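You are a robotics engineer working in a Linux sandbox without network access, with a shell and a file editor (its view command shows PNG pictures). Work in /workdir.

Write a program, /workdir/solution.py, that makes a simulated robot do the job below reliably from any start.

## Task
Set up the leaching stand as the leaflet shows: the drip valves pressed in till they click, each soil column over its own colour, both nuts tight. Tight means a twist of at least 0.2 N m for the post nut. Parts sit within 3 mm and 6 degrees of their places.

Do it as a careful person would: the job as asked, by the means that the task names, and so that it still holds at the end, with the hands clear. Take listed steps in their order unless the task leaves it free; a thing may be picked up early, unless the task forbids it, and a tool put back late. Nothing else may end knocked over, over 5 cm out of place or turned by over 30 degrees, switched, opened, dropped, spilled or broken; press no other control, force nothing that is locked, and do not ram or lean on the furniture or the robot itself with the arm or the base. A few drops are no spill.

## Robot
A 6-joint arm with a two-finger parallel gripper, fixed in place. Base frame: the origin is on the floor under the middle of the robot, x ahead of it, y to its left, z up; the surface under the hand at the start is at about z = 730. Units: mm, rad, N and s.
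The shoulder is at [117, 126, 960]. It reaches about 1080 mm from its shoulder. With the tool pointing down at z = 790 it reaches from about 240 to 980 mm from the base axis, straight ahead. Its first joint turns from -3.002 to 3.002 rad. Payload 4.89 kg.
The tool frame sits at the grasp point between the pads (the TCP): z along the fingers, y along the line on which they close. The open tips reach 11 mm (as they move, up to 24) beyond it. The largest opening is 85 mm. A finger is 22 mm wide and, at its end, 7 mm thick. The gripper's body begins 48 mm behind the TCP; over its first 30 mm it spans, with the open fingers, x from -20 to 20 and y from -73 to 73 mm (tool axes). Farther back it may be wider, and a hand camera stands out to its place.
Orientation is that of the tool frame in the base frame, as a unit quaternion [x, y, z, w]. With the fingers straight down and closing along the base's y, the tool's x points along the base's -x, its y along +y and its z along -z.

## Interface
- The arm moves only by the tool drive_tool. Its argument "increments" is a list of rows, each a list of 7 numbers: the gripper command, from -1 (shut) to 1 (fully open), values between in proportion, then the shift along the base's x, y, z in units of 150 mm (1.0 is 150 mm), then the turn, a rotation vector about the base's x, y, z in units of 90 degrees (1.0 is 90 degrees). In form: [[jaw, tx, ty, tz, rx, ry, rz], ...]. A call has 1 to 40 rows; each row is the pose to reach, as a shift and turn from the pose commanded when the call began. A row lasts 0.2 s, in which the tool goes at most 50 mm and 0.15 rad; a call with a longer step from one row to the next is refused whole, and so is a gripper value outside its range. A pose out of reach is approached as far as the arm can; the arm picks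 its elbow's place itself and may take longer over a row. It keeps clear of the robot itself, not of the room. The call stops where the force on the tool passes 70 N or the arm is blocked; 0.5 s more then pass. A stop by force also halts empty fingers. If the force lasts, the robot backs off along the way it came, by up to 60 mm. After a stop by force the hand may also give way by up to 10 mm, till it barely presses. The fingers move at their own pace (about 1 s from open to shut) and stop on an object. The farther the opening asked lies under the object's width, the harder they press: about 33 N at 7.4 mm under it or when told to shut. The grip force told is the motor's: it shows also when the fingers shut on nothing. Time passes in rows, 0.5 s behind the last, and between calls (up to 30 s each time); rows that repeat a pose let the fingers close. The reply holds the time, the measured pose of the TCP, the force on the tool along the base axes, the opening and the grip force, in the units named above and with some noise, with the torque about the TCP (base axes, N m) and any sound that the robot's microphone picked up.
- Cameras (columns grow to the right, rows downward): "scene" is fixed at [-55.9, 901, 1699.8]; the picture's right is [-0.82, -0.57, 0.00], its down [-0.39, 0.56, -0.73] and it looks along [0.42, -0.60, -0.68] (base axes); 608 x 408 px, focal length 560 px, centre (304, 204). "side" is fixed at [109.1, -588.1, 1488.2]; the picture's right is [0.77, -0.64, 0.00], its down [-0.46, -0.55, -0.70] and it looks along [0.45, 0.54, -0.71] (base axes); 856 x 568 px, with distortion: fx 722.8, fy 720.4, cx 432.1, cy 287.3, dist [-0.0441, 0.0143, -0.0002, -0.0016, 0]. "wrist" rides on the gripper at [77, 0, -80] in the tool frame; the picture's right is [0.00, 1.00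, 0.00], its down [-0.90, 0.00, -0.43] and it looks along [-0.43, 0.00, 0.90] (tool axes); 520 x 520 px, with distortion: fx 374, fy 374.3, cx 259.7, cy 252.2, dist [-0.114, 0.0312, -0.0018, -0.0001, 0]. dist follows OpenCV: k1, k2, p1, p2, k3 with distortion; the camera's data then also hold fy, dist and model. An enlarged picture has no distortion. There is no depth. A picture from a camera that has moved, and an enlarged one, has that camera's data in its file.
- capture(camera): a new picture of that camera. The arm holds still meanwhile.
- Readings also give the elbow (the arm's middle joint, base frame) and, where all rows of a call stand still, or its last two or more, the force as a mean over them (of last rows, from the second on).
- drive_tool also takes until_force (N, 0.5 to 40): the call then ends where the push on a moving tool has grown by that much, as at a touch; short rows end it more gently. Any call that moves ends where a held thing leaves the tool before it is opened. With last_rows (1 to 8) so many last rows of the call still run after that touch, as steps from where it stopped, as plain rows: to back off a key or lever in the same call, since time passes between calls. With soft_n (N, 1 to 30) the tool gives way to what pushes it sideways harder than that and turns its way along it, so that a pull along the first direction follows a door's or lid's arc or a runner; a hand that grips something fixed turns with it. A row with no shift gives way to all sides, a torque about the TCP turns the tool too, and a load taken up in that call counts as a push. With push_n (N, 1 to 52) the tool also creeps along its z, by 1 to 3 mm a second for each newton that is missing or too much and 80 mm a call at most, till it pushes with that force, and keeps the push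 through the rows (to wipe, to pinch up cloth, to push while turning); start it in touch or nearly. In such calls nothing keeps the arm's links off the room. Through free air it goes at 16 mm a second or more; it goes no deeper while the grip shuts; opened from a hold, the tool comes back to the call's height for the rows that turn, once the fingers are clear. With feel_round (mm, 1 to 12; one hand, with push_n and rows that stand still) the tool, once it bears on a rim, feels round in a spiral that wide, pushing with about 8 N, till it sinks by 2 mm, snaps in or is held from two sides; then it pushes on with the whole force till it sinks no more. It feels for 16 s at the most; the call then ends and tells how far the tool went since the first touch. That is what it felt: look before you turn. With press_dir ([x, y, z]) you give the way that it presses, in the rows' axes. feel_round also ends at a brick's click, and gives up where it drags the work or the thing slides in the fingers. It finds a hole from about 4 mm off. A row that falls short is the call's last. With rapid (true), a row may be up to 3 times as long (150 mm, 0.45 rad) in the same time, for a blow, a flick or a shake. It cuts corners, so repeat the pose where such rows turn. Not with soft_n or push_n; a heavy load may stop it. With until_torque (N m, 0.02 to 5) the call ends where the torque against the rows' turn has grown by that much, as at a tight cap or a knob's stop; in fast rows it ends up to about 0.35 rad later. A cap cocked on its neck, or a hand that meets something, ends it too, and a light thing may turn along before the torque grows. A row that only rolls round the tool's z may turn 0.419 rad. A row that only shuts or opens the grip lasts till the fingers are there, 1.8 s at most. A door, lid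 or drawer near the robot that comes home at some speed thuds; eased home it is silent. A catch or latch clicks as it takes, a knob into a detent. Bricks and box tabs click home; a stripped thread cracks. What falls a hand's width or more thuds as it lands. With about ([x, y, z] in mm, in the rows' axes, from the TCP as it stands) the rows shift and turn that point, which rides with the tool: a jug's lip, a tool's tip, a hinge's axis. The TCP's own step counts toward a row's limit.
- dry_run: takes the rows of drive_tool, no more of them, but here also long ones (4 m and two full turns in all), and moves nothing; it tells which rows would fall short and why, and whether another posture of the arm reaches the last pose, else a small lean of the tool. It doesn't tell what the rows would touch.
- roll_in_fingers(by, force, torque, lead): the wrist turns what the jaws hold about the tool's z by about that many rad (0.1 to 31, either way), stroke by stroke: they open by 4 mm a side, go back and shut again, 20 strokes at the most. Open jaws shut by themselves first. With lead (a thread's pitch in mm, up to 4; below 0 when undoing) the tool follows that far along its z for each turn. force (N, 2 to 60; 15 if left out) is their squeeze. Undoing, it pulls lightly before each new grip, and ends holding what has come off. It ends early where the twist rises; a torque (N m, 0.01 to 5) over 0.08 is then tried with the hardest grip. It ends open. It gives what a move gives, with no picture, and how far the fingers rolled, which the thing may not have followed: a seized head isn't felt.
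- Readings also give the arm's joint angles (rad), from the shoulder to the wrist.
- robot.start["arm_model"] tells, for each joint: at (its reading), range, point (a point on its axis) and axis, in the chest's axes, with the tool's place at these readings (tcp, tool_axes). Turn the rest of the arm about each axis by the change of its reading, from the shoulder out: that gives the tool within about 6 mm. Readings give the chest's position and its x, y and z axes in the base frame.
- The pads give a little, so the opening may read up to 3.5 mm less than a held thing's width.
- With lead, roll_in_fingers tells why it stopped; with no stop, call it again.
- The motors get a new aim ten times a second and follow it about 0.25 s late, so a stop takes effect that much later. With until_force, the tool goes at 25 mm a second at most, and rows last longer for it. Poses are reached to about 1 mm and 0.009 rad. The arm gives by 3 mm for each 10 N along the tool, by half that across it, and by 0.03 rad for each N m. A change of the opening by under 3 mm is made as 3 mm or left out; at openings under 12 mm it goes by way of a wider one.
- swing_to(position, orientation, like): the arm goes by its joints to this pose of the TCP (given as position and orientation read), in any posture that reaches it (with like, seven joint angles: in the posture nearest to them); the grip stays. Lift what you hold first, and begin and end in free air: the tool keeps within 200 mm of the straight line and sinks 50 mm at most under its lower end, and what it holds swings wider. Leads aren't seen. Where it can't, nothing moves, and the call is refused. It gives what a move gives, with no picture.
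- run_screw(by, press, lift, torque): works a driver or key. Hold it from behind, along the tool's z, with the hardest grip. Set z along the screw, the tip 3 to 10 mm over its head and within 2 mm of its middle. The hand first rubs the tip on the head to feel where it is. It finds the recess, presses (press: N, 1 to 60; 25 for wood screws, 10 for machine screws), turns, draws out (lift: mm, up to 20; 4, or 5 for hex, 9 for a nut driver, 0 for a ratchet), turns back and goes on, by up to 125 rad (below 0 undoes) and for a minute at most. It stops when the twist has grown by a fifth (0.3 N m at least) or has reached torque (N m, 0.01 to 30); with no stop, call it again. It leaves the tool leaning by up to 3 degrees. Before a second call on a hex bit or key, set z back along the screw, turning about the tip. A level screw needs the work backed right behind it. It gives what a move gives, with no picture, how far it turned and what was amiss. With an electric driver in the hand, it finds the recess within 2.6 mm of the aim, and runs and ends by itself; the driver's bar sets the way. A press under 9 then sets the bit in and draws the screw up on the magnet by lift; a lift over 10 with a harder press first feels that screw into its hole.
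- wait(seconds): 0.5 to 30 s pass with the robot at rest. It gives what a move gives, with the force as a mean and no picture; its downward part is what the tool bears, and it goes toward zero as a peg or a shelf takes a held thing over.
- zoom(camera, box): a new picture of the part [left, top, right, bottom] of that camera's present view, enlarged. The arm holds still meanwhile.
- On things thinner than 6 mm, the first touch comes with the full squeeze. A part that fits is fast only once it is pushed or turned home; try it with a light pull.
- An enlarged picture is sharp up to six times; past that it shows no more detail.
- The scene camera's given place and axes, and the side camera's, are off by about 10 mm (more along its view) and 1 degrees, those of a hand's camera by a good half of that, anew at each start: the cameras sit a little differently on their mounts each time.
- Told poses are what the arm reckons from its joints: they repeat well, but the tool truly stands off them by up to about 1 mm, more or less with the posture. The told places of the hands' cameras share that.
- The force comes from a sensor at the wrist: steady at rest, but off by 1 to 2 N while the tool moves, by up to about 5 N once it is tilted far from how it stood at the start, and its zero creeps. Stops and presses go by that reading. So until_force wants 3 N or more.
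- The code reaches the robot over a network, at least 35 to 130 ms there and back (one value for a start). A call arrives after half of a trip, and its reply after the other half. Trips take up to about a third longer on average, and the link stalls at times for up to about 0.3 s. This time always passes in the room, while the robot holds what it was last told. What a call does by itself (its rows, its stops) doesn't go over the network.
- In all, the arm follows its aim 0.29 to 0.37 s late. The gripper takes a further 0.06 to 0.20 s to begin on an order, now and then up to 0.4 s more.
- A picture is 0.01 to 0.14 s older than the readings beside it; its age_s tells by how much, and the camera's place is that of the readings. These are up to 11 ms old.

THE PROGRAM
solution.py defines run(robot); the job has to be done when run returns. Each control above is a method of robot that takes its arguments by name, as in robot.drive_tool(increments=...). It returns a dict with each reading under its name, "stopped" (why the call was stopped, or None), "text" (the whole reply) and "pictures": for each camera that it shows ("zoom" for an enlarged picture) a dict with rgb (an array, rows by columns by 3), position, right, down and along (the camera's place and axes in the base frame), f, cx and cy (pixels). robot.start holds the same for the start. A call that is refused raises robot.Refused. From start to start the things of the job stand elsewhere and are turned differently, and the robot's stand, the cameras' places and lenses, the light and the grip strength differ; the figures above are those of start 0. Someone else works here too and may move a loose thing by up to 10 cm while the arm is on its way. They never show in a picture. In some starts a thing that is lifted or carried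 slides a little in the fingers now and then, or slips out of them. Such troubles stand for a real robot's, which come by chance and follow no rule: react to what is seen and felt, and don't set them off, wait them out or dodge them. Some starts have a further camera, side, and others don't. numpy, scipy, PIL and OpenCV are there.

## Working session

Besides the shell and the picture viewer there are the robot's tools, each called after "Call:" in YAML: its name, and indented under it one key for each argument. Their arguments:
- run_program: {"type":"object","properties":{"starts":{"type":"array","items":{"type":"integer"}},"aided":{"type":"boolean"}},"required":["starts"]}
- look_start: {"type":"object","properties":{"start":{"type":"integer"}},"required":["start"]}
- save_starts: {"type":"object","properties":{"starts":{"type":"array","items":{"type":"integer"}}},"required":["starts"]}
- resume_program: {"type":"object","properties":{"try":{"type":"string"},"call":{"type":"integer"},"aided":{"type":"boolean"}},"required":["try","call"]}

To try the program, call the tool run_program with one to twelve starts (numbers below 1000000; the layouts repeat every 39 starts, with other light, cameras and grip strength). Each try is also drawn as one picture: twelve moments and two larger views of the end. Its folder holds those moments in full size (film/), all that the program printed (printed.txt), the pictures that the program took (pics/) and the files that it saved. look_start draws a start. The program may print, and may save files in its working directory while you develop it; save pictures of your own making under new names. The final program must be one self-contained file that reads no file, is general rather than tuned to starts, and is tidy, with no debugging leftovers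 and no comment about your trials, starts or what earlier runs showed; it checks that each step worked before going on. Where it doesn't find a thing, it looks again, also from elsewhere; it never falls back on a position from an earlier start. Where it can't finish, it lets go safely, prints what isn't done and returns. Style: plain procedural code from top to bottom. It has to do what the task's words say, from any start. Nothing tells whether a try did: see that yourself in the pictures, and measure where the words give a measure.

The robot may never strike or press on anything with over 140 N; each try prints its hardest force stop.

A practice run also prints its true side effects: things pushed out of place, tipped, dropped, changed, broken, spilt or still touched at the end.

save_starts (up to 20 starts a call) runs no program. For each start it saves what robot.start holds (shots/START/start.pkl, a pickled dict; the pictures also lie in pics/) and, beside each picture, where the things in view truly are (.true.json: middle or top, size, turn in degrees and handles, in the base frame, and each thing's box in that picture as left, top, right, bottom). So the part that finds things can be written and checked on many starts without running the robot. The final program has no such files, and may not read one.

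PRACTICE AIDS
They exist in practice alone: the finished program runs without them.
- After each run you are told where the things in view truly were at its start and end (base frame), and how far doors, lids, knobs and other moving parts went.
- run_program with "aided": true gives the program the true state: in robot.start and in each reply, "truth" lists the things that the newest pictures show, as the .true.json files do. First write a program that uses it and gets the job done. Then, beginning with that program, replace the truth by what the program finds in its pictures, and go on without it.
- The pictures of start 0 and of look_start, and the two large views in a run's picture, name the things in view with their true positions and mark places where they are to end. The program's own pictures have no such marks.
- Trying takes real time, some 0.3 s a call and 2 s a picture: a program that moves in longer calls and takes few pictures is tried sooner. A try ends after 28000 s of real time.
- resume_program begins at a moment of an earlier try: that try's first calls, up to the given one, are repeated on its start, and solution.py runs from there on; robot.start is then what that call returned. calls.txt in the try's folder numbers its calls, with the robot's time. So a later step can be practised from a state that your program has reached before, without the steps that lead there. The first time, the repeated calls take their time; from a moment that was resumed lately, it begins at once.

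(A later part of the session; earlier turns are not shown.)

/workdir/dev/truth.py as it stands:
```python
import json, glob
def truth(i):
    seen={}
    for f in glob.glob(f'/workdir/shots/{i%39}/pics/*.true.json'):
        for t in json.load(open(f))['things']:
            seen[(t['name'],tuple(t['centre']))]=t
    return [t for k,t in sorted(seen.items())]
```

```bash
cd /workdir; ls; wc -l src/*.py dev/*.py
```

```text
data
dev
pics
runs
shots
solution.py
src
start0
   89 src/a_shapes.py
   29 src/b_kit.py
  201 src/c_fit.py
  319 dev/all.py
   71 dev/base.py
   45 dev/lib.py
   17 dev/mont.py
   17 dev/ortho.py
   29 dev/t1.py
    8 dev/tri.py
    7 dev/truth.py
  832 total
```

```bash
cd /workdir; cat src/a_shapes.py src/b_kit.py src/c_fit.py
```

```text
"""Sets up the soil leaching stand: vials, valve bar, drip valves, guide bar, nuts, columns, cups.

Everything is found with the wrist camera, by fitting the outlines of known shapes to picture edges.
A thing is a dict with its kind, its place p and its axes R; lengths are in mm, angles in rad.
"""
import cv2
import numpy as np
from scipy.spatial.transform import Rotation

# ---------------------------------------------------------------- geometry

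X, Y, Z = np.eye(3)
DOWN = np.diag([-1.0, 1.0, -1.0])
DEG = np.pi / 180


def spin(vector):
    return cv2.Rodrigues(np.asarray(vector, float))[0]


def spin_of(R):
    return Rotation.from_matrix(R).as_rotvec()


def length(v):
    return np.linalg.norm(v, axis=-1)


def unit(v):
    return v / np.maximum(length(v), 1e-9)[..., None]


def axes_along(axis):
    """Axes whose z is the given direction and whose y is level."""
    axis = unit(np.asarray(axis, float))
    side = unit(np.cross(Z, axis)) if abs(axis[2]) < 0.99999 else Y
    return np.column_stack([np.cross(side, axis), side, axis])


def tilt_of(R):
    return np.arccos(np.clip(R[2, 2], -1, 1))


def thing_at(kind, p, R=np.eye(3)):
    return {"kind": kind, "shape": SHAPES[kind], "p": np.array(p, float), "R": np.array(R, float)}


def to_world(thing, points):
    return np.asarray(points, float) @ thing["R"].T + thing["p"]


def to_local(thing, points):
    return (np.asarray(points, float) - thing["p"]) @ thing["R"]


# ---------------------------------------------------------------- shapes

def rectangle(x0, x1, y0, y1, z, corner=0.0):
    return [(x0 + corner, y, z, x1 - corner, y, z) for y in (y0, y1)] + \
           [(x, y0 + corner, z, x, y1 - corner, z) for x in (x0, x1)]


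def circle(x, y, r, z, step):
    angle = np.linspace(0, 2 * np.pi, max(12, int(2 * np.pi * r / step)), endpoint=False)
    out = np.column_stack([np.cos(angle), np.sin(angle), 0 * angle])
    return out * r + (x, y, z), np.cross(Z, out)


def make_shape(rods=(), boxes=(), rings=(), sunk=(), lines=(), step=2.5):
    """Solid upright rods (x, y, r, z0, z1) and boxes (x0, x1, y0, y1, z0, z1), with their visible edges:
    rings (x, y, r, z), rings sunk under a chamfer, and lines (from, to)."""
    edges = [(np.zeros((0, 3)), np.zeros((0, 3)))] + [circle(*ring, min(step, 2.5)) for ring in sunk]
    sunk_count = sum(len(points) for points, _ in edges)
    edges += [circle(*ring, min(step, 2.5)) for ring in rings]
    for a, b in np.reshape(lines, (-1, 2, 3)):
        count = max(2, int(length(b - a) / step))
        edges.append((a + np.outer((np.arange(count) + 0.5) / count, b - a), np.tile(unit(b - a), (count, 1))))
    flanks = [(x, y, z, r, side) for x, y, r, z0, z1 in rods for side in (-1, 1)
              for z in np.linspace(z0 + 1.6, z1 - 1.6, max(2, int((z1 - z0) / min(step, 2.5))))]
    return {"rods": np.reshape(rods, (-1, 5)).astype(float), "boxes": np.reshape(boxes, (-1, 3, 2)).astype(float),
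            "points": np.vstack([e[0] for e in edges]), "tangents": np.vstack([e[1] for e in edges]),
            "flanks": np.reshape(flanks, (-1, 5)), "sunk": sunk_count}


def turned_shape(steps, rings):
    """A round part, standing on its origin, from steps (r, z0, z1) and rings (r, z)."""
    return make_shape(rods=[(0, 0, *s) for s in steps], rings=[(0, 0, *r) for r in rings], step=2.0)


TABLE = 730.0
MAT = 8.0
COLOURS = ("red", "yellow", "green", "blue")
STATIONS = (-82.5, -27.5, 27.5, 82.5)
POSTS = (-130.0, 130.0)
DECK, SOCKET_FLOOR, VALVE_SHOULDER, GUIDE_SHOULDER, POST_TOP = 22.0, 10.0, 72.0, 135.0, 155.0

SHAPES = {
    "stand": make_shape(
        boxes=[(-145, 145, -40, 40, 0, DECK)],
        rods=[(x, 0, *step) for x in POSTS
              for step in ((8, DECK, VALVE_SHOULDER), (5.5, VALVE_SHOULDER, GUIDE_SHOULDER), (2.9, GUIDE_SHOULDER, POST_TOP))],
        rings=[(x, 0, 16.8, DECK) for x in STATIONS],
        sunk=[(x, 0, 15.3, DECK - 1.5) for x in STATIONS],
        lines=rectangle(-145, 145, -40, 40, DECK, 5)
        + [line for x in STATIONS for line in rectangle(x - 18, x + 18, -40, -24, DECK, 1)[1:]]),
    "vial": turned_shape([(15, 1.5, 55)], [(15, 1.5), (15, 44), (15, 51), (15, 55)]),
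    "valve": turned_shape([(4, 0, 16), (10, 16, 32), (8.5, 32, 42)], [(3, 0), (10, 16), (10, 32), (8.5, 42)]),
    "nut": turned_shape([(8, 0, 6), (14, 6, 16)], [(14, 6), (14, 16), (4, 16)]),
    "column": turned_shape([(3, 0, 8), (12, 8, 83)], [(3, 0), (12, 8), (12, 43), (12, 83), (10, 83)]),
    "cup": turned_shape([(9.5, 0, 10), (18, 10, 40)], [(8, 0), (18, 10), (18, 40), (16, 40)]),
}


def middle(thing):
    rods = thing["shape"]["rods"]
    return thing["p"] + (thing["R"][:, 2] * rods[-1, 4] / 2 if len(rods) and not len(thing["shape"]["boxes"]) else 0)


# ---------------------------------------------------------------- outlines and their fit to pictures

def blocked(shape, points, eye, grow):
    """Which points, given in the shape's axes, the shape hides from the eye."""
    ray = (eye - points)[:, None, :] + 1e-9
    start = points[:, None, :]
    hidden = np.zeros(len(points), bool)
    rods, boxes = shape["rods"], shape["boxes"]
    if len(rods):
        off = start[..., :2] - rods[:, :2]
        a = (ray[..., :2] ** 2).sum(-1)
        b = (off * ray[..., :2]).sum(-1)
        disc = b * b - a * ((off ** 2).sum(-1) - (rods[:, 2] + grow) ** 2)
        root = np.sqrt(np.maximum(disc, 0))
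        low = (rods[:, 3] - grow - start[..., 2]) / ray[..., 2]
        high = (rods[:, 4] + grow - start[..., 2]) / ray[..., 2]
        enter = np.maximum(np.maximum((-b - root) / a, np.minimum(low, high)), 0)
        leave = np.minimum(np.minimum((-b + root) / a, np.maximum(low, high)), 1)
        hidden |= ((disc > 0) & (enter < leave)).any(1)
    if len(boxes):
        low = (boxes[..., 0] - grow - start) / ray
        high = (boxes[..., 1] + grow - start) / ray
        enter = np.maximum(np.minimum(low, high).max(-1), 0)
        hidden |= (enter < np.minimum(np.maximum(low, high).min(-1), 1)).any(1)
    return hidden


def outline(thing, eye, others=()):
    """Points and tangents of the edges of a thing that can be seen from the eye."""
    shape, near = thing["shape"], to_local(thing, eye)
    flanks = shape["flanks"]
    towards = near[:2] - flanks[:, :2]
    angle = np.arctan2(towards[:, 1], towards[:, 0])
    angle += flanks[:, 4] * np.arccos(np.minimum(1, flanks[:, 3] / np.maximum(length(towards), 1e-6)))
    sides = flanks[:, :3] + flanks[:, 3:4] * np.column_stack([np.cos(angle), np.sin(angle), 0 * angle])
    points = np.vstack([shape["points"], sides])
    tangents = np.vstack([shape["tangents"], np.tile(Z, (len(sides), 1))])
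    seen = ~blocked(shape, points + np.outer(np.arange(len(points)) < shape["sunk"], 2 * Z), near, -0.12)
    points, tangents = to_world(thing, points[seen]), tangents[seen] @ thing["R"].T
    for other in others:
        seen = ~blocked(other["shape"], to_local(other, points), to_local(other, eye), other.get("veil", 0.6))
        points, tangents = points[seen], tangents[seen]
    return points, tangents


def project(view, points):
    """Pixels and depths of points."""
    local = (points - view["eye"]) @ view["axes"]
    depth = np.maximum(local[..., 2], 1.0)
    return local[..., :2] * (view["f"] / depth)[..., None] + view["centre"], depth


def in_picture(view, pixels, border=3):
    height, width = view["rgb"].shape[:2]
    return ((pixels >= border) & (pixels <= (width - 1 - border, height - 1 - border))).all(-1)


def ray_to_height(view, pixels, z):
    pixels = np.asarray(pixels, float)
    ray = np.concatenate([(pixels - view["centre"]) / view["f"], np.ones_like(pixels[..., :1])], -1) @ view["axes"].T
    return view["eye"] + ray * ((z - view["eye"][2]) / ray[..., 2])[..., None]


def sample(image, pixels):
    pixels = np.asarray(pixels, np.float32)
    flat = pixels.reshape(len(pixels), -1, 2)
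    values = cv2.remap(image, flat, None, cv2.INTER_LINEAR, borderMode=cv2.BORDER_REPLICATE)
    return values.reshape(pixels.shape[:-1] + image.shape[2:])


def mount_camera(view, error):
    """Sets the view's true place from the told one and the mount's error (shift and turn, camera axes)."""
    view["eye"] = view["told_eye"] + view["told_axes"] @ error[:3]
    view["axes"] = view["told_axes"] @ spin(error[3:])


def make_view(picture, error):
    """A picture with its camera; its tones are log brightness, red against green and yellow against blue."""
    u, _, vt = np.linalg.svd(np.column_stack([picture["right"], picture["down"], picture["along"]]))
    view = {"rgb": picture["rgb"], "f": picture["f"], "centre": np.array([picture["cx"], picture["cy"]]),
            "told_eye": np.array(picture["position"], float), "told_axes": u @ vt, "veils": []}
    mount_camera(view, error)
    logs = np.log(cv2.GaussianBlur(view["rgb"].astype(np.float32), (0, 0), 0.8) + 14)
    view["tones"] = logs @ np.array([[0.33, 0.8, 0.5], [0.34, -0.8, 0.5], [0.33, 0, -1.0]], np.float32)
    steps = length(view["tones"][::4, 2:] - view["tones"][::4, :-2]) / 2
    view["grain"] = max(0.002, float(np.median(steps)))
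    return view


def edges_near(view, points, tangents, reach):
    """Scans the picture across an outline, so many mm to either side. Gives the scanned points, the direction
    in space that is across the outline, and the offsets (mm) and strengths (0 to 1) of the edges met."""
    pixels, depth = project(view, points)
    along = project(view, points + tangents)[0] - pixels
    scale = view["f"] / depth
    weight = np.minimum(length(along) / scale, 1)
    keep = in_picture(view, pixels) & (weight > 0.1)
    if keep.sum() < 4:
        return None
    points, pixels, along, scale, weight = points[keep], pixels[keep], unit(along[keep]), scale[keep], weight[keep]
    normal = along[:, ::-1] * (1, -1)
    stride = max(1.0, reach * np.median(scale) / 16)
    half = int(reach * np.median(scale) / stride) + 3
    line = pixels[:, None] + (np.arange(-half, half + 1) * stride)[:, None] * normal[:, None]
    spread = max(1.2, 0.4 * np.median(scale))
    lanes = [sample(view["tones"], line + k * spread * along[:, None]) for k in (-1, 0, 1)]
    profile = sum(lanes) / 3
    across = length(profile[:, 2:] - profile[:, :-2]) / 2
    lengthwise = length(lanes[2] - lanes[0])[:, 2:-2] / (2 * spread) * stride
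    before, here, after = across[:, :-2], across[:, 1:-1], across[:, 2:]
    clean = np.maximum(here - 1.5 * np.maximum(lengthwise - view["grain"], 0) - 0.8 * view["grain"], 0)
    strength = ((here > before) & (here >= after)) * clean / (clean + 2 * view["grain"])
    fine = np.clip(0.5 * (before - after) / np.minimum(before - 2 * here + after, -1e-9), -0.5, 0.5)
    offsets = (np.arange(2 - half, half - 1) + fine) * (stride / scale)[:, None]
    slope = (pixels - view["centre"]) / view["f"]
    direction = np.column_stack([normal, -(normal * slope).sum(1)]) @ view["axes"].T
    return {"points": points, "direction": direction, "offsets": offsets, "strength": strength,
            "weight": weight, "pixel": 1 / scale}


def scan(thing, views, others, reach):
    """The edges near the thing's outline, for each view that shows it."""
    found = []
    for view in views:
        edges = edges_near(view, *outline(thing, view["eye"], list(others) + view["veils"]), reach)
        if edges is not None:
            found.append((view, edges))
    return found


def match(edges, moved, tolerance):
    """For each outline point, once moved across by so much: its best edge's offset, and how well that agrees."""
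    width = np.hypot(tolerance, 0.7 * edges["pixel"])[:, None]
    merit = edges["strength"] * np.exp(-0.5 * ((edges["offsets"] - moved[:, None]) / width) ** 2)
    rows, best = np.arange(len(merit)), merit.argmax(1)
    return edges["offsets"][rows, best], merit[rows, best]


def solve_step(scans, slopes, reach, stiffness, strayed):
    """The change of the unknowns that best lays the outlines on edges; slopes tell how each moves the points."""
    change = np.zeros(len(stiffness))
    for tolerance in reach * np.array([0.6, 0.45, 0.33, 0.25, 0.18]):
        normal, pull = np.diag(stiffness), -stiffness * strayed
        for (_, edges), slope in zip(scans, slopes):
            offset, merit = match(edges, slope @ change, tolerance)
            weight = merit * edges["weight"] / (0.3 + edges["pixel"] ** 2 + tolerance ** 2)
            normal = normal + slope.T @ (slope * weight[:, None])
            pull = pull + slope.T @ (weight * offset)
        change = np.linalg.solve(normal, pull)
    return change


def rigid_slopes(edges, pivot, axes):
    direction = edges["direction"]
    return np.hstack([direction @ axes, np.cross(edges["points"] - pivot, direction) @ axes])


def support(thing, views, others=()):
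    """How much of the thing's visible outline lies on edges, from 0 to 1."""
    got, total = 0.0, 4.0
    for _, edges in scan(thing, views, others, 1.0):
        got += match(edges, 0 * edges["weight"], 0.4)[1] @ edges["weight"]
        total += edges["weight"].sum()
    return got / total


def fit(thing, views, others=(), reaches=(5, 3, 1.5), play=(20, 20, 20, 0.5, 0.5, 0.5), axes=np.eye(3), pivot=None):
    """A copy of the thing, moved onto the edges in the views. Play is how far it may well be off:
    shifts along, then turns about, the given axes."""
    thing = dict(thing)
    pivot = middle(thing) if pivot is None else pivot
    strayed = np.zeros(6)
    for reach in reaches:
        scans = scan(thing, views, others, reach)
        slopes = [rigid_slopes(edges, pivot, axes) for _, edges in scans]
        change = solve_step(scans, slopes, reach, 1 / np.square(play), strayed)
        strayed += change
        shift, turn = axes @ change[:3], spin(axes @ change[3:])
        thing["p"], thing["R"] = pivot + shift + turn @ (thing["p"] - pivot), turn @ thing["R"]
        pivot = pivot + shift
    thing["support"] = support(thing, views, others)
    return thing


def calibrate(stand, views):
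    """Fits the stand and the error of the camera's mount together; gives both."""
    stand, error = dict(stand), np.zeros(6)
    play = np.array([30, 30, 30, 1e-4, 1e-4, 0.3, 6, 6, 6, 0.012, 0.012, 0.012])
    for reach in (14, 10, 7, 4, 2.5, 1.5, 1.2):
        scans = scan(stand, views, (), reach)
        slopes = [np.hstack([rigid_slopes(edges, stand["p"], np.eye(3)),
                             -rigid_slopes(edges, view["eye"], view["axes"])]) for view, edges in scans]
        change = solve_step(scans, slopes, reach, 1 / play ** 2, np.r_[np.zeros(6), error])
        stand["p"], stand["R"] = stand["p"] + change[:3], spin(change[5] * Z) @ stand["R"]
        error += change[6:]
        for view in views:
            mount_camera(view, error)
    stand["support"] = support(stand, views)
    return stand, error
```

```bash
cd /workdir; cat dev/base.py dev/lib.py; cat solution.py | tail -80
```

```text
import numpy as np, cv2, pickle, time
from scipy.spatial.transform import Rotation as Rot
DOWN = np.diag([-1.0, 1.0, -1.0])
CAM = np.array([77.0, 0, -80.0])
CAMAX = np.array([[0,1,0],[-0.9027,0,-0.4303],[-0.4303,0,0.9027]]).T
S = {}
def rz(a): return Rot.from_rotvec([0,0,a]).as_matrix()
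def ry(a): return Rot.from_rotvec([0,a,0]).as_matrix()
def rx(a): return Rot.from_rotvec([a,0,0]).as_matrix()
def note(r):
    S['r']=r; S['p']=np.array(r['position'],float); S['R']=Rot.from_quat(r['orientation']).as_matrix(); return r
def init(robot):
    note(robot.start); S['cp']=S['p'].copy(); S['cR']=S['R'].copy(); S['jaw']=1.0
def go(robot, p=None, R=None, w=None, step=45, hold=0, verbose=False, **kw):
    p = S['cp'] if p is None else np.array(p,float); R = S['cR'] if R is None else R
    if w is not None: S['jaw']=float(np.clip(w/42.5-1,-1,1))
    d=p-S['cp']; rv=Rot.from_matrix(R@S['cR'].T).as_rotvec()
    n=int(max(1,np.ceil(np.linalg.norm(d)/step),np.ceil(np.linalg.norm(rv)/0.14)))
    rows=[[S['jaw'],*(d*k/n/150),*(rv*k/n/(np.pi/2))] for k in range(1,n+1)]
    rows+= [rows[-1]]*hold
    r=note(robot.drive_tool(increments=[[float(x) for x in q] for q in rows],**kw))
    if r['stopped']:
        S['cp']=S['p'].copy(); S['cR']=S['R'].copy()
    else:
        S['cp']=p.copy(); S['cR']=R.copy()
    if verbose or r['stopped']: print('go',np.round(p,1),r['text'].replace('\n',' | '), list(r['pictures']))
    return r
def campose(target, dist, yaw=0, pitch=0):
    """camera looks at target; pitch from straight down towards heading yaw"""
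    R = rz(yaw)@ry(-pitch+np.arcsin(0.4303))@DOWN
    along = R@CAMAX[:,2]
    return np.array(target,float)-along*dist-R@CAM, R
def sv(n, r):
    for k,p in r['pictures'].items():
        cv2.imwrite(f'{n}.png', p['rgb'][:,:,::-1]); q=dict(p); q['tp']=S['p']; q['tR']=S['R']; q['truth']=r.get('truth'); pickle.dump(q,open(f'{n}.pkl','wb'))
Z=np.array([0,0,1.0])
def ik(p,R):
    zt=R[:,2]; W=np.array(p)-242*zt-[60,0,960]
    rho=np.hypot(W[0],W[1])
    if rho<160: return None
    q1=np.arctan2(W[1],W[0])-np.arcsin(134/rho)
    u=np.array([np.cos(q1),np.sin(q1),0]); v=np.array([-u[1],u[0],0])
    q6=np.arccos(np.clip(zt@v,-1,1)); phi=np.arctan2(-zt@u,-zt[2])
    e=np.cos(phi)*u-np.sin(phi)*Z
    a,b=W@u-100*np.cos(phi),W[2]+100*np.sin(phi)
    c=(a*a+b*b-425**2-392**2)/(2*425*392)
    if abs(c)>1: return None
    q4=np.arccos(c); q2=np.arctan2(a,b)-np.arctan2(392*np.sin(q4),425+392*c)
    q7=np.arctan2(R[:,0]@np.cross(e,zt),-R[:,0]@e)
    return np.array([q1,q2,0,q4,q2+q4-phi,q6,q7])
def euler(R): return Rot.from_matrix(R@DOWN).as_euler('ZYX')
def frome(e): return Rot.from_euler('ZYX',e).as_matrix()@DOWN
def mv(robot,p=None,R=None,w=None,step=45,hold=0,verbose=False,**kw):
    p0,R0=S['p'],S['R']
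    p=p0 if p is None else np.array(p,float); R=R0 if R is None else R
    if w is not None: S['jaw']=float(np.clip(w/42.5-1,-1,1))
    e0,e1=euler(R0),euler(R); q0,q1=ik(p0,R0),ik(p,R)
    if q1 is None: print('unreachable',p); return None
    want=(q1[0]-q1[6])-(q0[0]-q0[6])
    e1[0]+=2*np.pi*np.round((want-(e1[0]-e0[0]))/(2*np.pi))
    n=int(max(1,np.ceil(np.linalg.norm(p-p0)/step),np.ceil(np.linalg.norm(e1-e0)/0.135)))
    if n+hold>40:
        mv(robot,(p+p0)/2,frome((e0+e1)/2),step=step,**kw); return mv(robot,p,R,step=step,hold=hold,verbose=verbose,**kw)
    rows=[[S['jaw'],*((p-p0)*k/n/150),*(Rot.from_matrix(frome(e0+(e1-e0)*k/n)@R0.T).as_rotvec()/(np.pi/2))] for k in range(1,n+1)]
    rows+=[rows[-1]]*hold
    r=note(robot.drive_tool(increments=[[float(x) for x in q] for q in rows],**kw))
    err=S['p']-p
    if verbose or r['stopped'] or np.linalg.norm(err)>4: print('mv',np.round(p,1),brief(r))
    return r
def brief(r):
    return ' | '.join(l for l in r['text'].split('\n') if not l.startswith(('chest','elbow','joint','orientation')))
import glob,pickle,sys,time,os
sys.path.insert(0,'/workdir/dev')
from truth import truth
exec(compile(''.join(open(f).read() for f in sorted(glob.glob('/workdir/src/*.py'))),'/workdir/dev/all.py','exec'))
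open('/workdir/dev/all.py','w').write(''.join(open(f).read() for f in sorted(glob.glob('/workdir/src/*.py'))))
np.set_printoptions(precision=2,suppress=True,linewidth=170)
def overlay(view,things,s=1,others=(),g=0.7,crop=None,size=480):
    im=(255*(view['rgb'][:,:,::-1]/255.)**g).astype(np.uint8)
    o=np.zeros(2)
    if crop is not None:
        c,d=project(view,crop[0]); h=crop[1]*view['f']/d; s=size/(2*h); o=c-h
        im=cv2.warpAffine(im,np.array([[s,0,-o[0]*s],[0,s,-o[1]*s]]),(size,size),flags=cv2.INTER_CUBIC)
    else:
        im=cv2.warpAffine(im,np.array([[s,0,0],[0,s,0.]]),(int(im.shape[1]*s),int(im.shape[0]*s)),flags=cv2.INTER_CUBIC)
    for t in things:
        P,_=outline(t,view['eye'],[x for x in others if x is not t]+view['veils'])
        for u in (project(view,P)[0]-o)*s:
            if abs(u).max()<5000: cv2.circle(im,(int(u[0]*16),int(u[1]*16)),12,(255,0,255),-1,cv2.LINE_AA,4)
    return im
def tile(ims,cols,out='/workdir/pics/m.png'):
    ims=list(ims)
    while len(ims)%cols: ims.append(ims[0]*0)
    cv2.imwrite(out,np.vstack([np.hstack(ims[i:i+cols]) for i in range(0,len(ims),cols)]))
def gradient_on(thing,shape,views,others=()):
    t=dict(thing,shape=shape); tot=[]
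    for v in views:
        P,T=outline(t,v['eye'],[dict(thing,veil=-1.0)]+list(others))
        if len(P)<3: continue
        u,d=project(v,P); a=unit(project(v,P+T)[0]-u); n=a[:,::-1]*(1,-1); k=in_picture(v,u)
        if k.sum()<3: continue
        g=length(sample(v['tones'],(u+.6*n)[k])-sample(v['tones'],(u-.6*n)[k]))
        tot+=list(np.sqrt(g))
    return np.mean(tot) if tot else 0
def peaks1(f,xs,n=3):
    y=np.array([f(x) for x in xs]); i=[k for k in range(1,len(xs)-1) if y[k]>y[k-1] and y[k]>=y[k+1]]
    return [(round(float(xs[k]),2),round(float(y[k]),2)) for k in sorted(i,key=lambda k:-y[k])[:n]]
def peaks2(f,xs,ys,n=4):
    M=np.array([[f(x,y) for y in ys] for x in xs],np.float32); D=cv2.dilate(M,np.ones((3,3)))
    return [(round(float(xs[i]),2),round(float(ys[j]),2),round(float(M[i,j]),2)) for i,j in sorted(zip(*np.nonzero(M>=D)),key=lambda k:-M[k])[:n]]
def load(s):
    A=pickle.load(open(f'/workdir/data/v{s}.pkl','rb'))
    V=[make_view(v,np.zeros(6)) for v in A if v['name']=='cal']
    t=[t for t in truth(s) if 'stand' in t['name']][0]
    st,err=calibrate(thing_at('stand',[*t['centre'][:2],730],spin(t['yaw']*DEG*Z)),V)
    return st,err,[make_view(v,err) for v in A if v['name']=='survey'],[make_view(v,err) for v in A if v['name']=='find'],V
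    if w is not None: S['jaw']=float(np.clip(w/42.5-1,-1,1))
    d=p-S['cp']; rv=Rot.from_matrix(R@S['cR'].T).as_rotvec()
    n=int(max(1,np.ceil(np.linalg.norm(d)/step),np.ceil(np.linalg.norm(rv)/0.14)))
    rows=[[S['jaw'],*(d*k/n/150),*(rv*k/n/(np.pi/2))] for k in range(1,n+1)]
    rows+= [rows[-1]]*hold
    r=note(robot.drive_tool(increments=[[float(x) for x in q] for q in rows],**kw))
    if r['stopped']:
        S['cp']=S['p'].copy(); S['cR']=S['R'].copy()
    else:
        S['cp']=p.copy(); S['cR']=R.copy()
    if verbose or r['stopped']: print('go',np.round(p,1),r['text'].replace('\n',' | '), list(r['pictures']))
    return r
def campose(target, dist, yaw=0, pitch=0):
    """camera looks at target; pitch from straight down towards heading yaw"""
    R = rz(yaw)@ry(-pitch+np.arcsin(0.4303))@DOWN
    along = R@CAMAX[:,2]
    return np.array(target,float)-along*dist-R@CAM, R
def sv(n, r):
    for k,p in r['pictures'].items():
        cv2.imwrite(f'{n}.png', p['rgb'][:,:,::-1]); q=dict(p); q['tp']=S['p']; q['tR']=S['R']; q['truth']=r.get('truth'); pickle.dump(q,open(f'{n}.pkl','wb'))
Z=np.array([0,0,1.0])
def ik(p,R):
    zt=R[:,2]; W=np.array(p)-242*zt-[60,0,960]
    rho=np.hypot(W[0],W[1])
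    if rho<160: return None
    q1=np.arctan2(W[1],W[0])-np.arcsin(134/rho)
    u=np.array([np.cos(q1),np.sin(q1),0]); v=np.array([-u[1],u[0],0])
    q6=np.arccos(np.clip(zt@v,-1,1)); phi=np.arctan2(-zt@u,-zt[2])
    e=np.cos(phi)*u-np.sin(phi)*Z
    a,b=W@u-100*np.cos(phi),W[2]+100*np.sin(phi)
    c=(a*a+b*b-425**2-392**2)/(2*425*392)
    if abs(c)>1: return None
    q4=np.arccos(c); q2=np.arctan2(a,b)-np.arctan2(392*np.sin(q4),425+392*c)
    q7=np.arctan2(R[:,0]@np.cross(e,zt),-R[:,0]@e)
    return np.array([q1,q2,0,q4,q2+q4-phi,q6,q7])
def euler(R): return Rot.from_matrix(R@DOWN).as_euler('ZYX')
def frome(e): return Rot.from_euler('ZYX',e).as_matrix()@DOWN
def mv(robot,p=None,R=None,w=None,step=45,hold=0,verbose=False,**kw):
    p0,R0=S['p'],S['R']
    p=p0 if p is None else np.array(p,float); R=R0 if R is None else R
    if w is not None: S['jaw']=float(np.clip(w/42.5-1,-1,1))
    e0,e1=euler(R0),euler(R); q0,q1=ik(p0,R0),ik(p,R)
    if q1 is None: print('unreachable',p); return None
    want=(q1[0]-q1[6])-(q0[0]-q0[6])
    e1[0]+=2*np.pi*np.round((want-(e1[0]-e0[0]))/(2*np.pi))
    n=int(max(1,np.ceil(np.linalg.norm(p-p0)/step),np.ceil(np.linalg.norm(e1-e0)/0.135)))
    if n+hold>40:
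        mv(robot,(p+p0)/2,frome((e0+e1)/2),step=step,**kw); return mv(robot,p,R,step=step,hold=hold,verbose=verbose,**kw)
    rows=[[S['jaw'],*((p-p0)*k/n/150),*(Rot.from_matrix(frome(e0+(e1-e0)*k/n)@R0.T).as_rotvec()/(np.pi/2))] for k in range(1,n+1)]
    rows+=[rows[-1]]*hold
    r=note(robot.drive_tool(increments=[[float(x) for x in q] for q in rows],**kw))
    err=S['p']-p
    if verbose or r['stopped'] or np.linalg.norm(err)>4: print('mv',np.round(p,1),brief(r))
    return r
def brief(r):
    return ' | '.join(l for l in r['text'].split('\n') if not l.startswith(('chest','elbow','joint','orientation')))
def run(robot):
    init(robot)
    st=[t for t in robot.start['truth'] if 'stand' in t['name']][0]
    sx,sy=st['centre'][:2]
    V=[]
    def keep(n,r):
        q=dict(r['pictures']['zoom']); q['name']=n; q['tp']=S['p']; q['tR']=S['R']; V.append(q)
    for y in (-20,140):
        mv(robot,[560,y,1130],DOWN,hold=1); keep('find',robot.zoom(camera='wrist',box=[50,0,470,420]))
    for yaw,pitch,d in ((0,50,380),(0,10,290),(75,40,330),(150,15,380),(-75,40,330),(-140,10,290)):
        p,R=campose([sx,sy,750],d,np.radians(yaw),np.radians(pitch))
        q=ik(p,R)
        if q is None or q[3]>2.7 or q[3]<0.3 or abs(q[6])>2.95: continue
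        mv(robot,p,R,hold=2); keep('cal',robot.zoom(camera='wrist',box=[80,60,440,420]))
    k=1
    for dy in (430,290,150,0,-150,-290,-430):
        for dx in (-190,-60,70)[::k] if dy else (70,):
            p=np.array([sx+dx+77,sy+dy,1050.]); 
            for lean in np.arange(0,0.7,0.1):
                R=ry(-lean)@DOWN; pp=p-[320*np.sin(lean),0,320*(1-np.cos(lean))]; q=ik(pp,R)
                if q is not None and q[3]>0.45: break
            mv(robot,pp,R,hold=1); keep('survey',robot.zoom(camera='wrist',box=[100,0,420,320]))
        if dy: k=-k
    pickle.dump(V,open('views.pkl','wb'))
```

View /workdir/start0/pics/000_side.png

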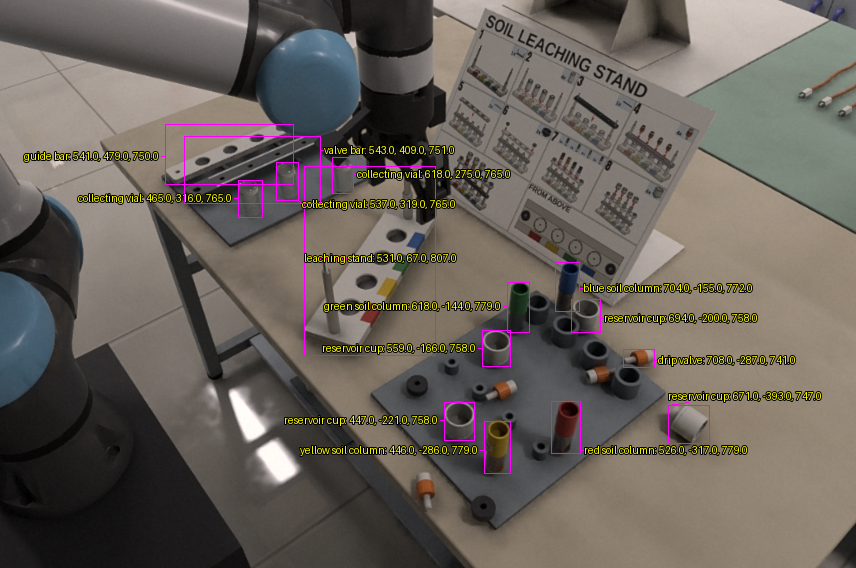

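```bash
cd /workdir/dev; cat truth.py ortho.py mont.py; python -c "
from truth import truth
for t in truth(0): print(t)
"; python ortho.py 0
```

```text
import json, glob
def truth(i):
    seen={}
    for f in glob.glob(f'/workdir/shots/{i%39}/pics/*.true.json'):
        for t in json.load(open(f))['things']:
            seen[(t['name'],tuple(t['centre']))]=t
    return [t for k,t in sorted(seen.items())]
import pickle,sys,numpy as np,cv2
def proj(v,P):
    d=P-v['position']; z=d@v['along']; return np.stack([v['cx']+v['f']*(d@v['right'])/z, v['cy']+v['f']*(d@v['down'])/z],-1)
def ortho(V,s=0.8):
    X,Y=np.meshgrid(np.arange(1020,330,-1/s),np.arange(620,-560,-1/s),indexing='ij'); P=np.stack([X,Y,0*X+745],-1)
    best=np.full(X.shape,1e9); out=np.zeros(X.shape+(3,),np.uint8)
    for v in V:
        uv=proj(v,P).astype(np.float32); d=np.linalg.norm((P-v['position'])[...,:2],axis=-1)
        ok=(uv.min(-1)>1)&(uv.max(-1)<518)&(d<best)
        im=cv2.remap(v['rgb'],uv[...,0],uv[...,1],cv2.INTER_LINEAR); out[ok]=im[ok]; best[ok]=d[ok]
    return out[:,:,::-1].copy()
if __name__=='__main__':
    ims=[]
    for s in sys.argv[1:]:
        im=ortho([v for v in pickle.load(open(f'/workdir/data/v{s}.pkl','rb')) if v['name']=='survey']); cv2.putText(im,s,(5,25),0,1,(0,255,255),2); ims.append(im)
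    if len(ims)%2: ims.append(ims[0]*0)
    cv2.imwrite('/workdir/pics/m.png',np.vstack([np.hstack(ims[i:i+2]) for i in range(0,len(ims),2)]))
import cv2, numpy as np, sys, os
# usage: mont.py cols size files...
cols=int(sys.argv[1]); sz=int(sys.argv[2]); fs=sys.argv[3:]
ims=[]
for f in fs:
    im=cv2.imread(f)
    if im is None: continue
    h,w=im.shape[:2]; s=sz/max(h,w)
    im=cv2.resize(im,(int(w*s),int(h*s)),interpolation=cv2.INTER_CUBIC if s>1 else cv2.INTER_AREA)
    g=float(os.environ.get('G',1))
    if g!=1: im=(255*(im/255.)**g).astype(np.uint8)
    cv2.putText(im,'/'.join(f.split('/')[-2:])[-40:],(3,14),0,0.45,(0,255,255),1)
    ims.append(im)
H=max(i.shape[0] for i in ims); W=max(i.shape[1] for i in ims)
ims=[cv2.copyMakeBorder(i,0,H-i.shape[0],0,W-i.shape[1],0) for i in ims]
while len(ims)%cols: ims.append(ims[0]*0)
cv2.imwrite(os.environ.get('O','/workdir/pics/m.png'),np.vstack([np.hstack(ims[i:i+cols]) for i in range(0,len(ims),cols)]))
{'name': 'blue soil column', 'centre': [704.0, -155.0, 772.0], 'size': [24.0, 24.0, 83.0], 'yaw': 160.0, 'tilt': 0, 'foot_top_z': [730.0, 813.0], 'box': [302, 124, 310, 151]}
{'name': 'collecting vial', 'centre': [465.0, 316.0, 765.0], 'size': [30.0, 30.0, 55.0], 'yaw': 14.0, 'tilt': 0, 'foot_top_z': [738.0, 793.0], 'box': [261, 271, 276, 297]}
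{'name': 'collecting vial', 'centre': [537.0, 319.0, 765.0], 'size': [30.0, 30.0, 55.0], 'yaw': 46.0, 'tilt': 0, 'foot_top_z': [738.0, 793.0], 'box': [234, 258, 250, 284]}
{'name': 'collecting vial', 'centre': [618.0, 275.0, 765.0], 'size': [30.0, 30.0, 55.0], 'yaw': -165.0, 'tilt': 0, 'foot_top_z': [738.0, 793.0], 'box': [220, 231, 235, 256]}
{'name': 'collecting vial', 'centre': [743.0, 344.0, 745.0], 'size': [30.0, 30.0, 55.0], 'yaw': 96.0, 'tilt': 91, 'foot_top_z': [729.0, 760.0], 'box': [155, 235, 182, 255]}
{'name': 'drip valve', 'centre': [708.0, -287.0, 741.0], 'size': [20.0, 20.0, 42.0], 'yaw': 71.0, 'tilt': 96, 'foot_top_z': [726.0, 755.0], 'box': [324, 121, 334, 129]}
{'name': 'green soil column', 'centre': [618.0, -144.0, 779.0], 'size': [24.0, 24.0, 83.0], 'yaw': 90.0, 'tilt': 0, 'foot_top_z': [738.0, 821.0], 'box': [325, 134, 334, 162]}
{'name': 'guide bar', 'centre': [541.0, 479.0, 750.0], 'size': [290.0, 40.0, 10.0], 'yaw': 2.0, 'tilt': 0, 'foot_top_z': [745.0, 755.0], 'box': [133, 286, 251, 367]}
{'name': 'leaching stand', 'centre': [531.0, 67.0, 807.0], 'size': [290.0, 80.0, 155.0], 'yaw': 29.0, 'tilt': 0, 'foot_top_z': [730.0, 885.0], 'box': [250, 166, 370, 234]}
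{'name': 'red soil column', 'centre': [526.0, -317.0, 779.0], 'size': [24.0, 24.0, 83.0], 'yaw': 156.0, 'tilt': 0, 'foot_top_z': [738.0, 821.0], 'box': [385, 116, 396, 143]}
{'name': 'reservoir cup', 'centre': [447.0, -221.0, 758.0], 'size': [36.0, 36.0, 40.0], 'yaw': -97.0, 'tilt': 0, 'foot_top_z': [738.0, 778.0], 'box': [391, 154, 405, 171]}
{'name': 'reservoir cup', 'centre': [559.0, -166.0, 758.0], 'size': [36.0, 36.0, 40.0], 'yaw': 163.0, 'tilt': 0, 'foot_top_z': [738.0, 778.0], 'box': [345, 149, 358, 167]}
{'name': 'reservoir cup', 'centre': [671.0, -393.0, 747.0], 'size': [36.0, 36.0, 40.0], 'yaw': 5.0, 'tilt': 90, 'foot_top_z': [725.0, 769.0], 'box': [353, 106, 368, 119]}
{'name': 'reservoir cup', 'centre': [694.0, -200.0, 758.0], 'size': [36.0, 36.0, 40.0], 'yaw': 84.0, 'tilt': 0, 'foot_top_z': [738.0, 778.0], 'box': [312, 127, 324, 144]}
{'name': 'valve bar', 'centre': [543.0, 409.0, 751.0], 'size': [290.0, 36.0, 12.0], 'yaw': 2.0, 'tilt': 0, 'foot_top_z': [745.0, 757.0], 'box': [158, 265, 272, 341]}
{'name': 'yellow soil column', 'centre': [446.0, -286.0, 779.0], 'size': [24.0, 24.0, 83.0], 'yaw': -135.0, 'tilt': 0, 'foot_top_z': [738.0, 821.0], 'box': [405, 131, 417, 158]}
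```

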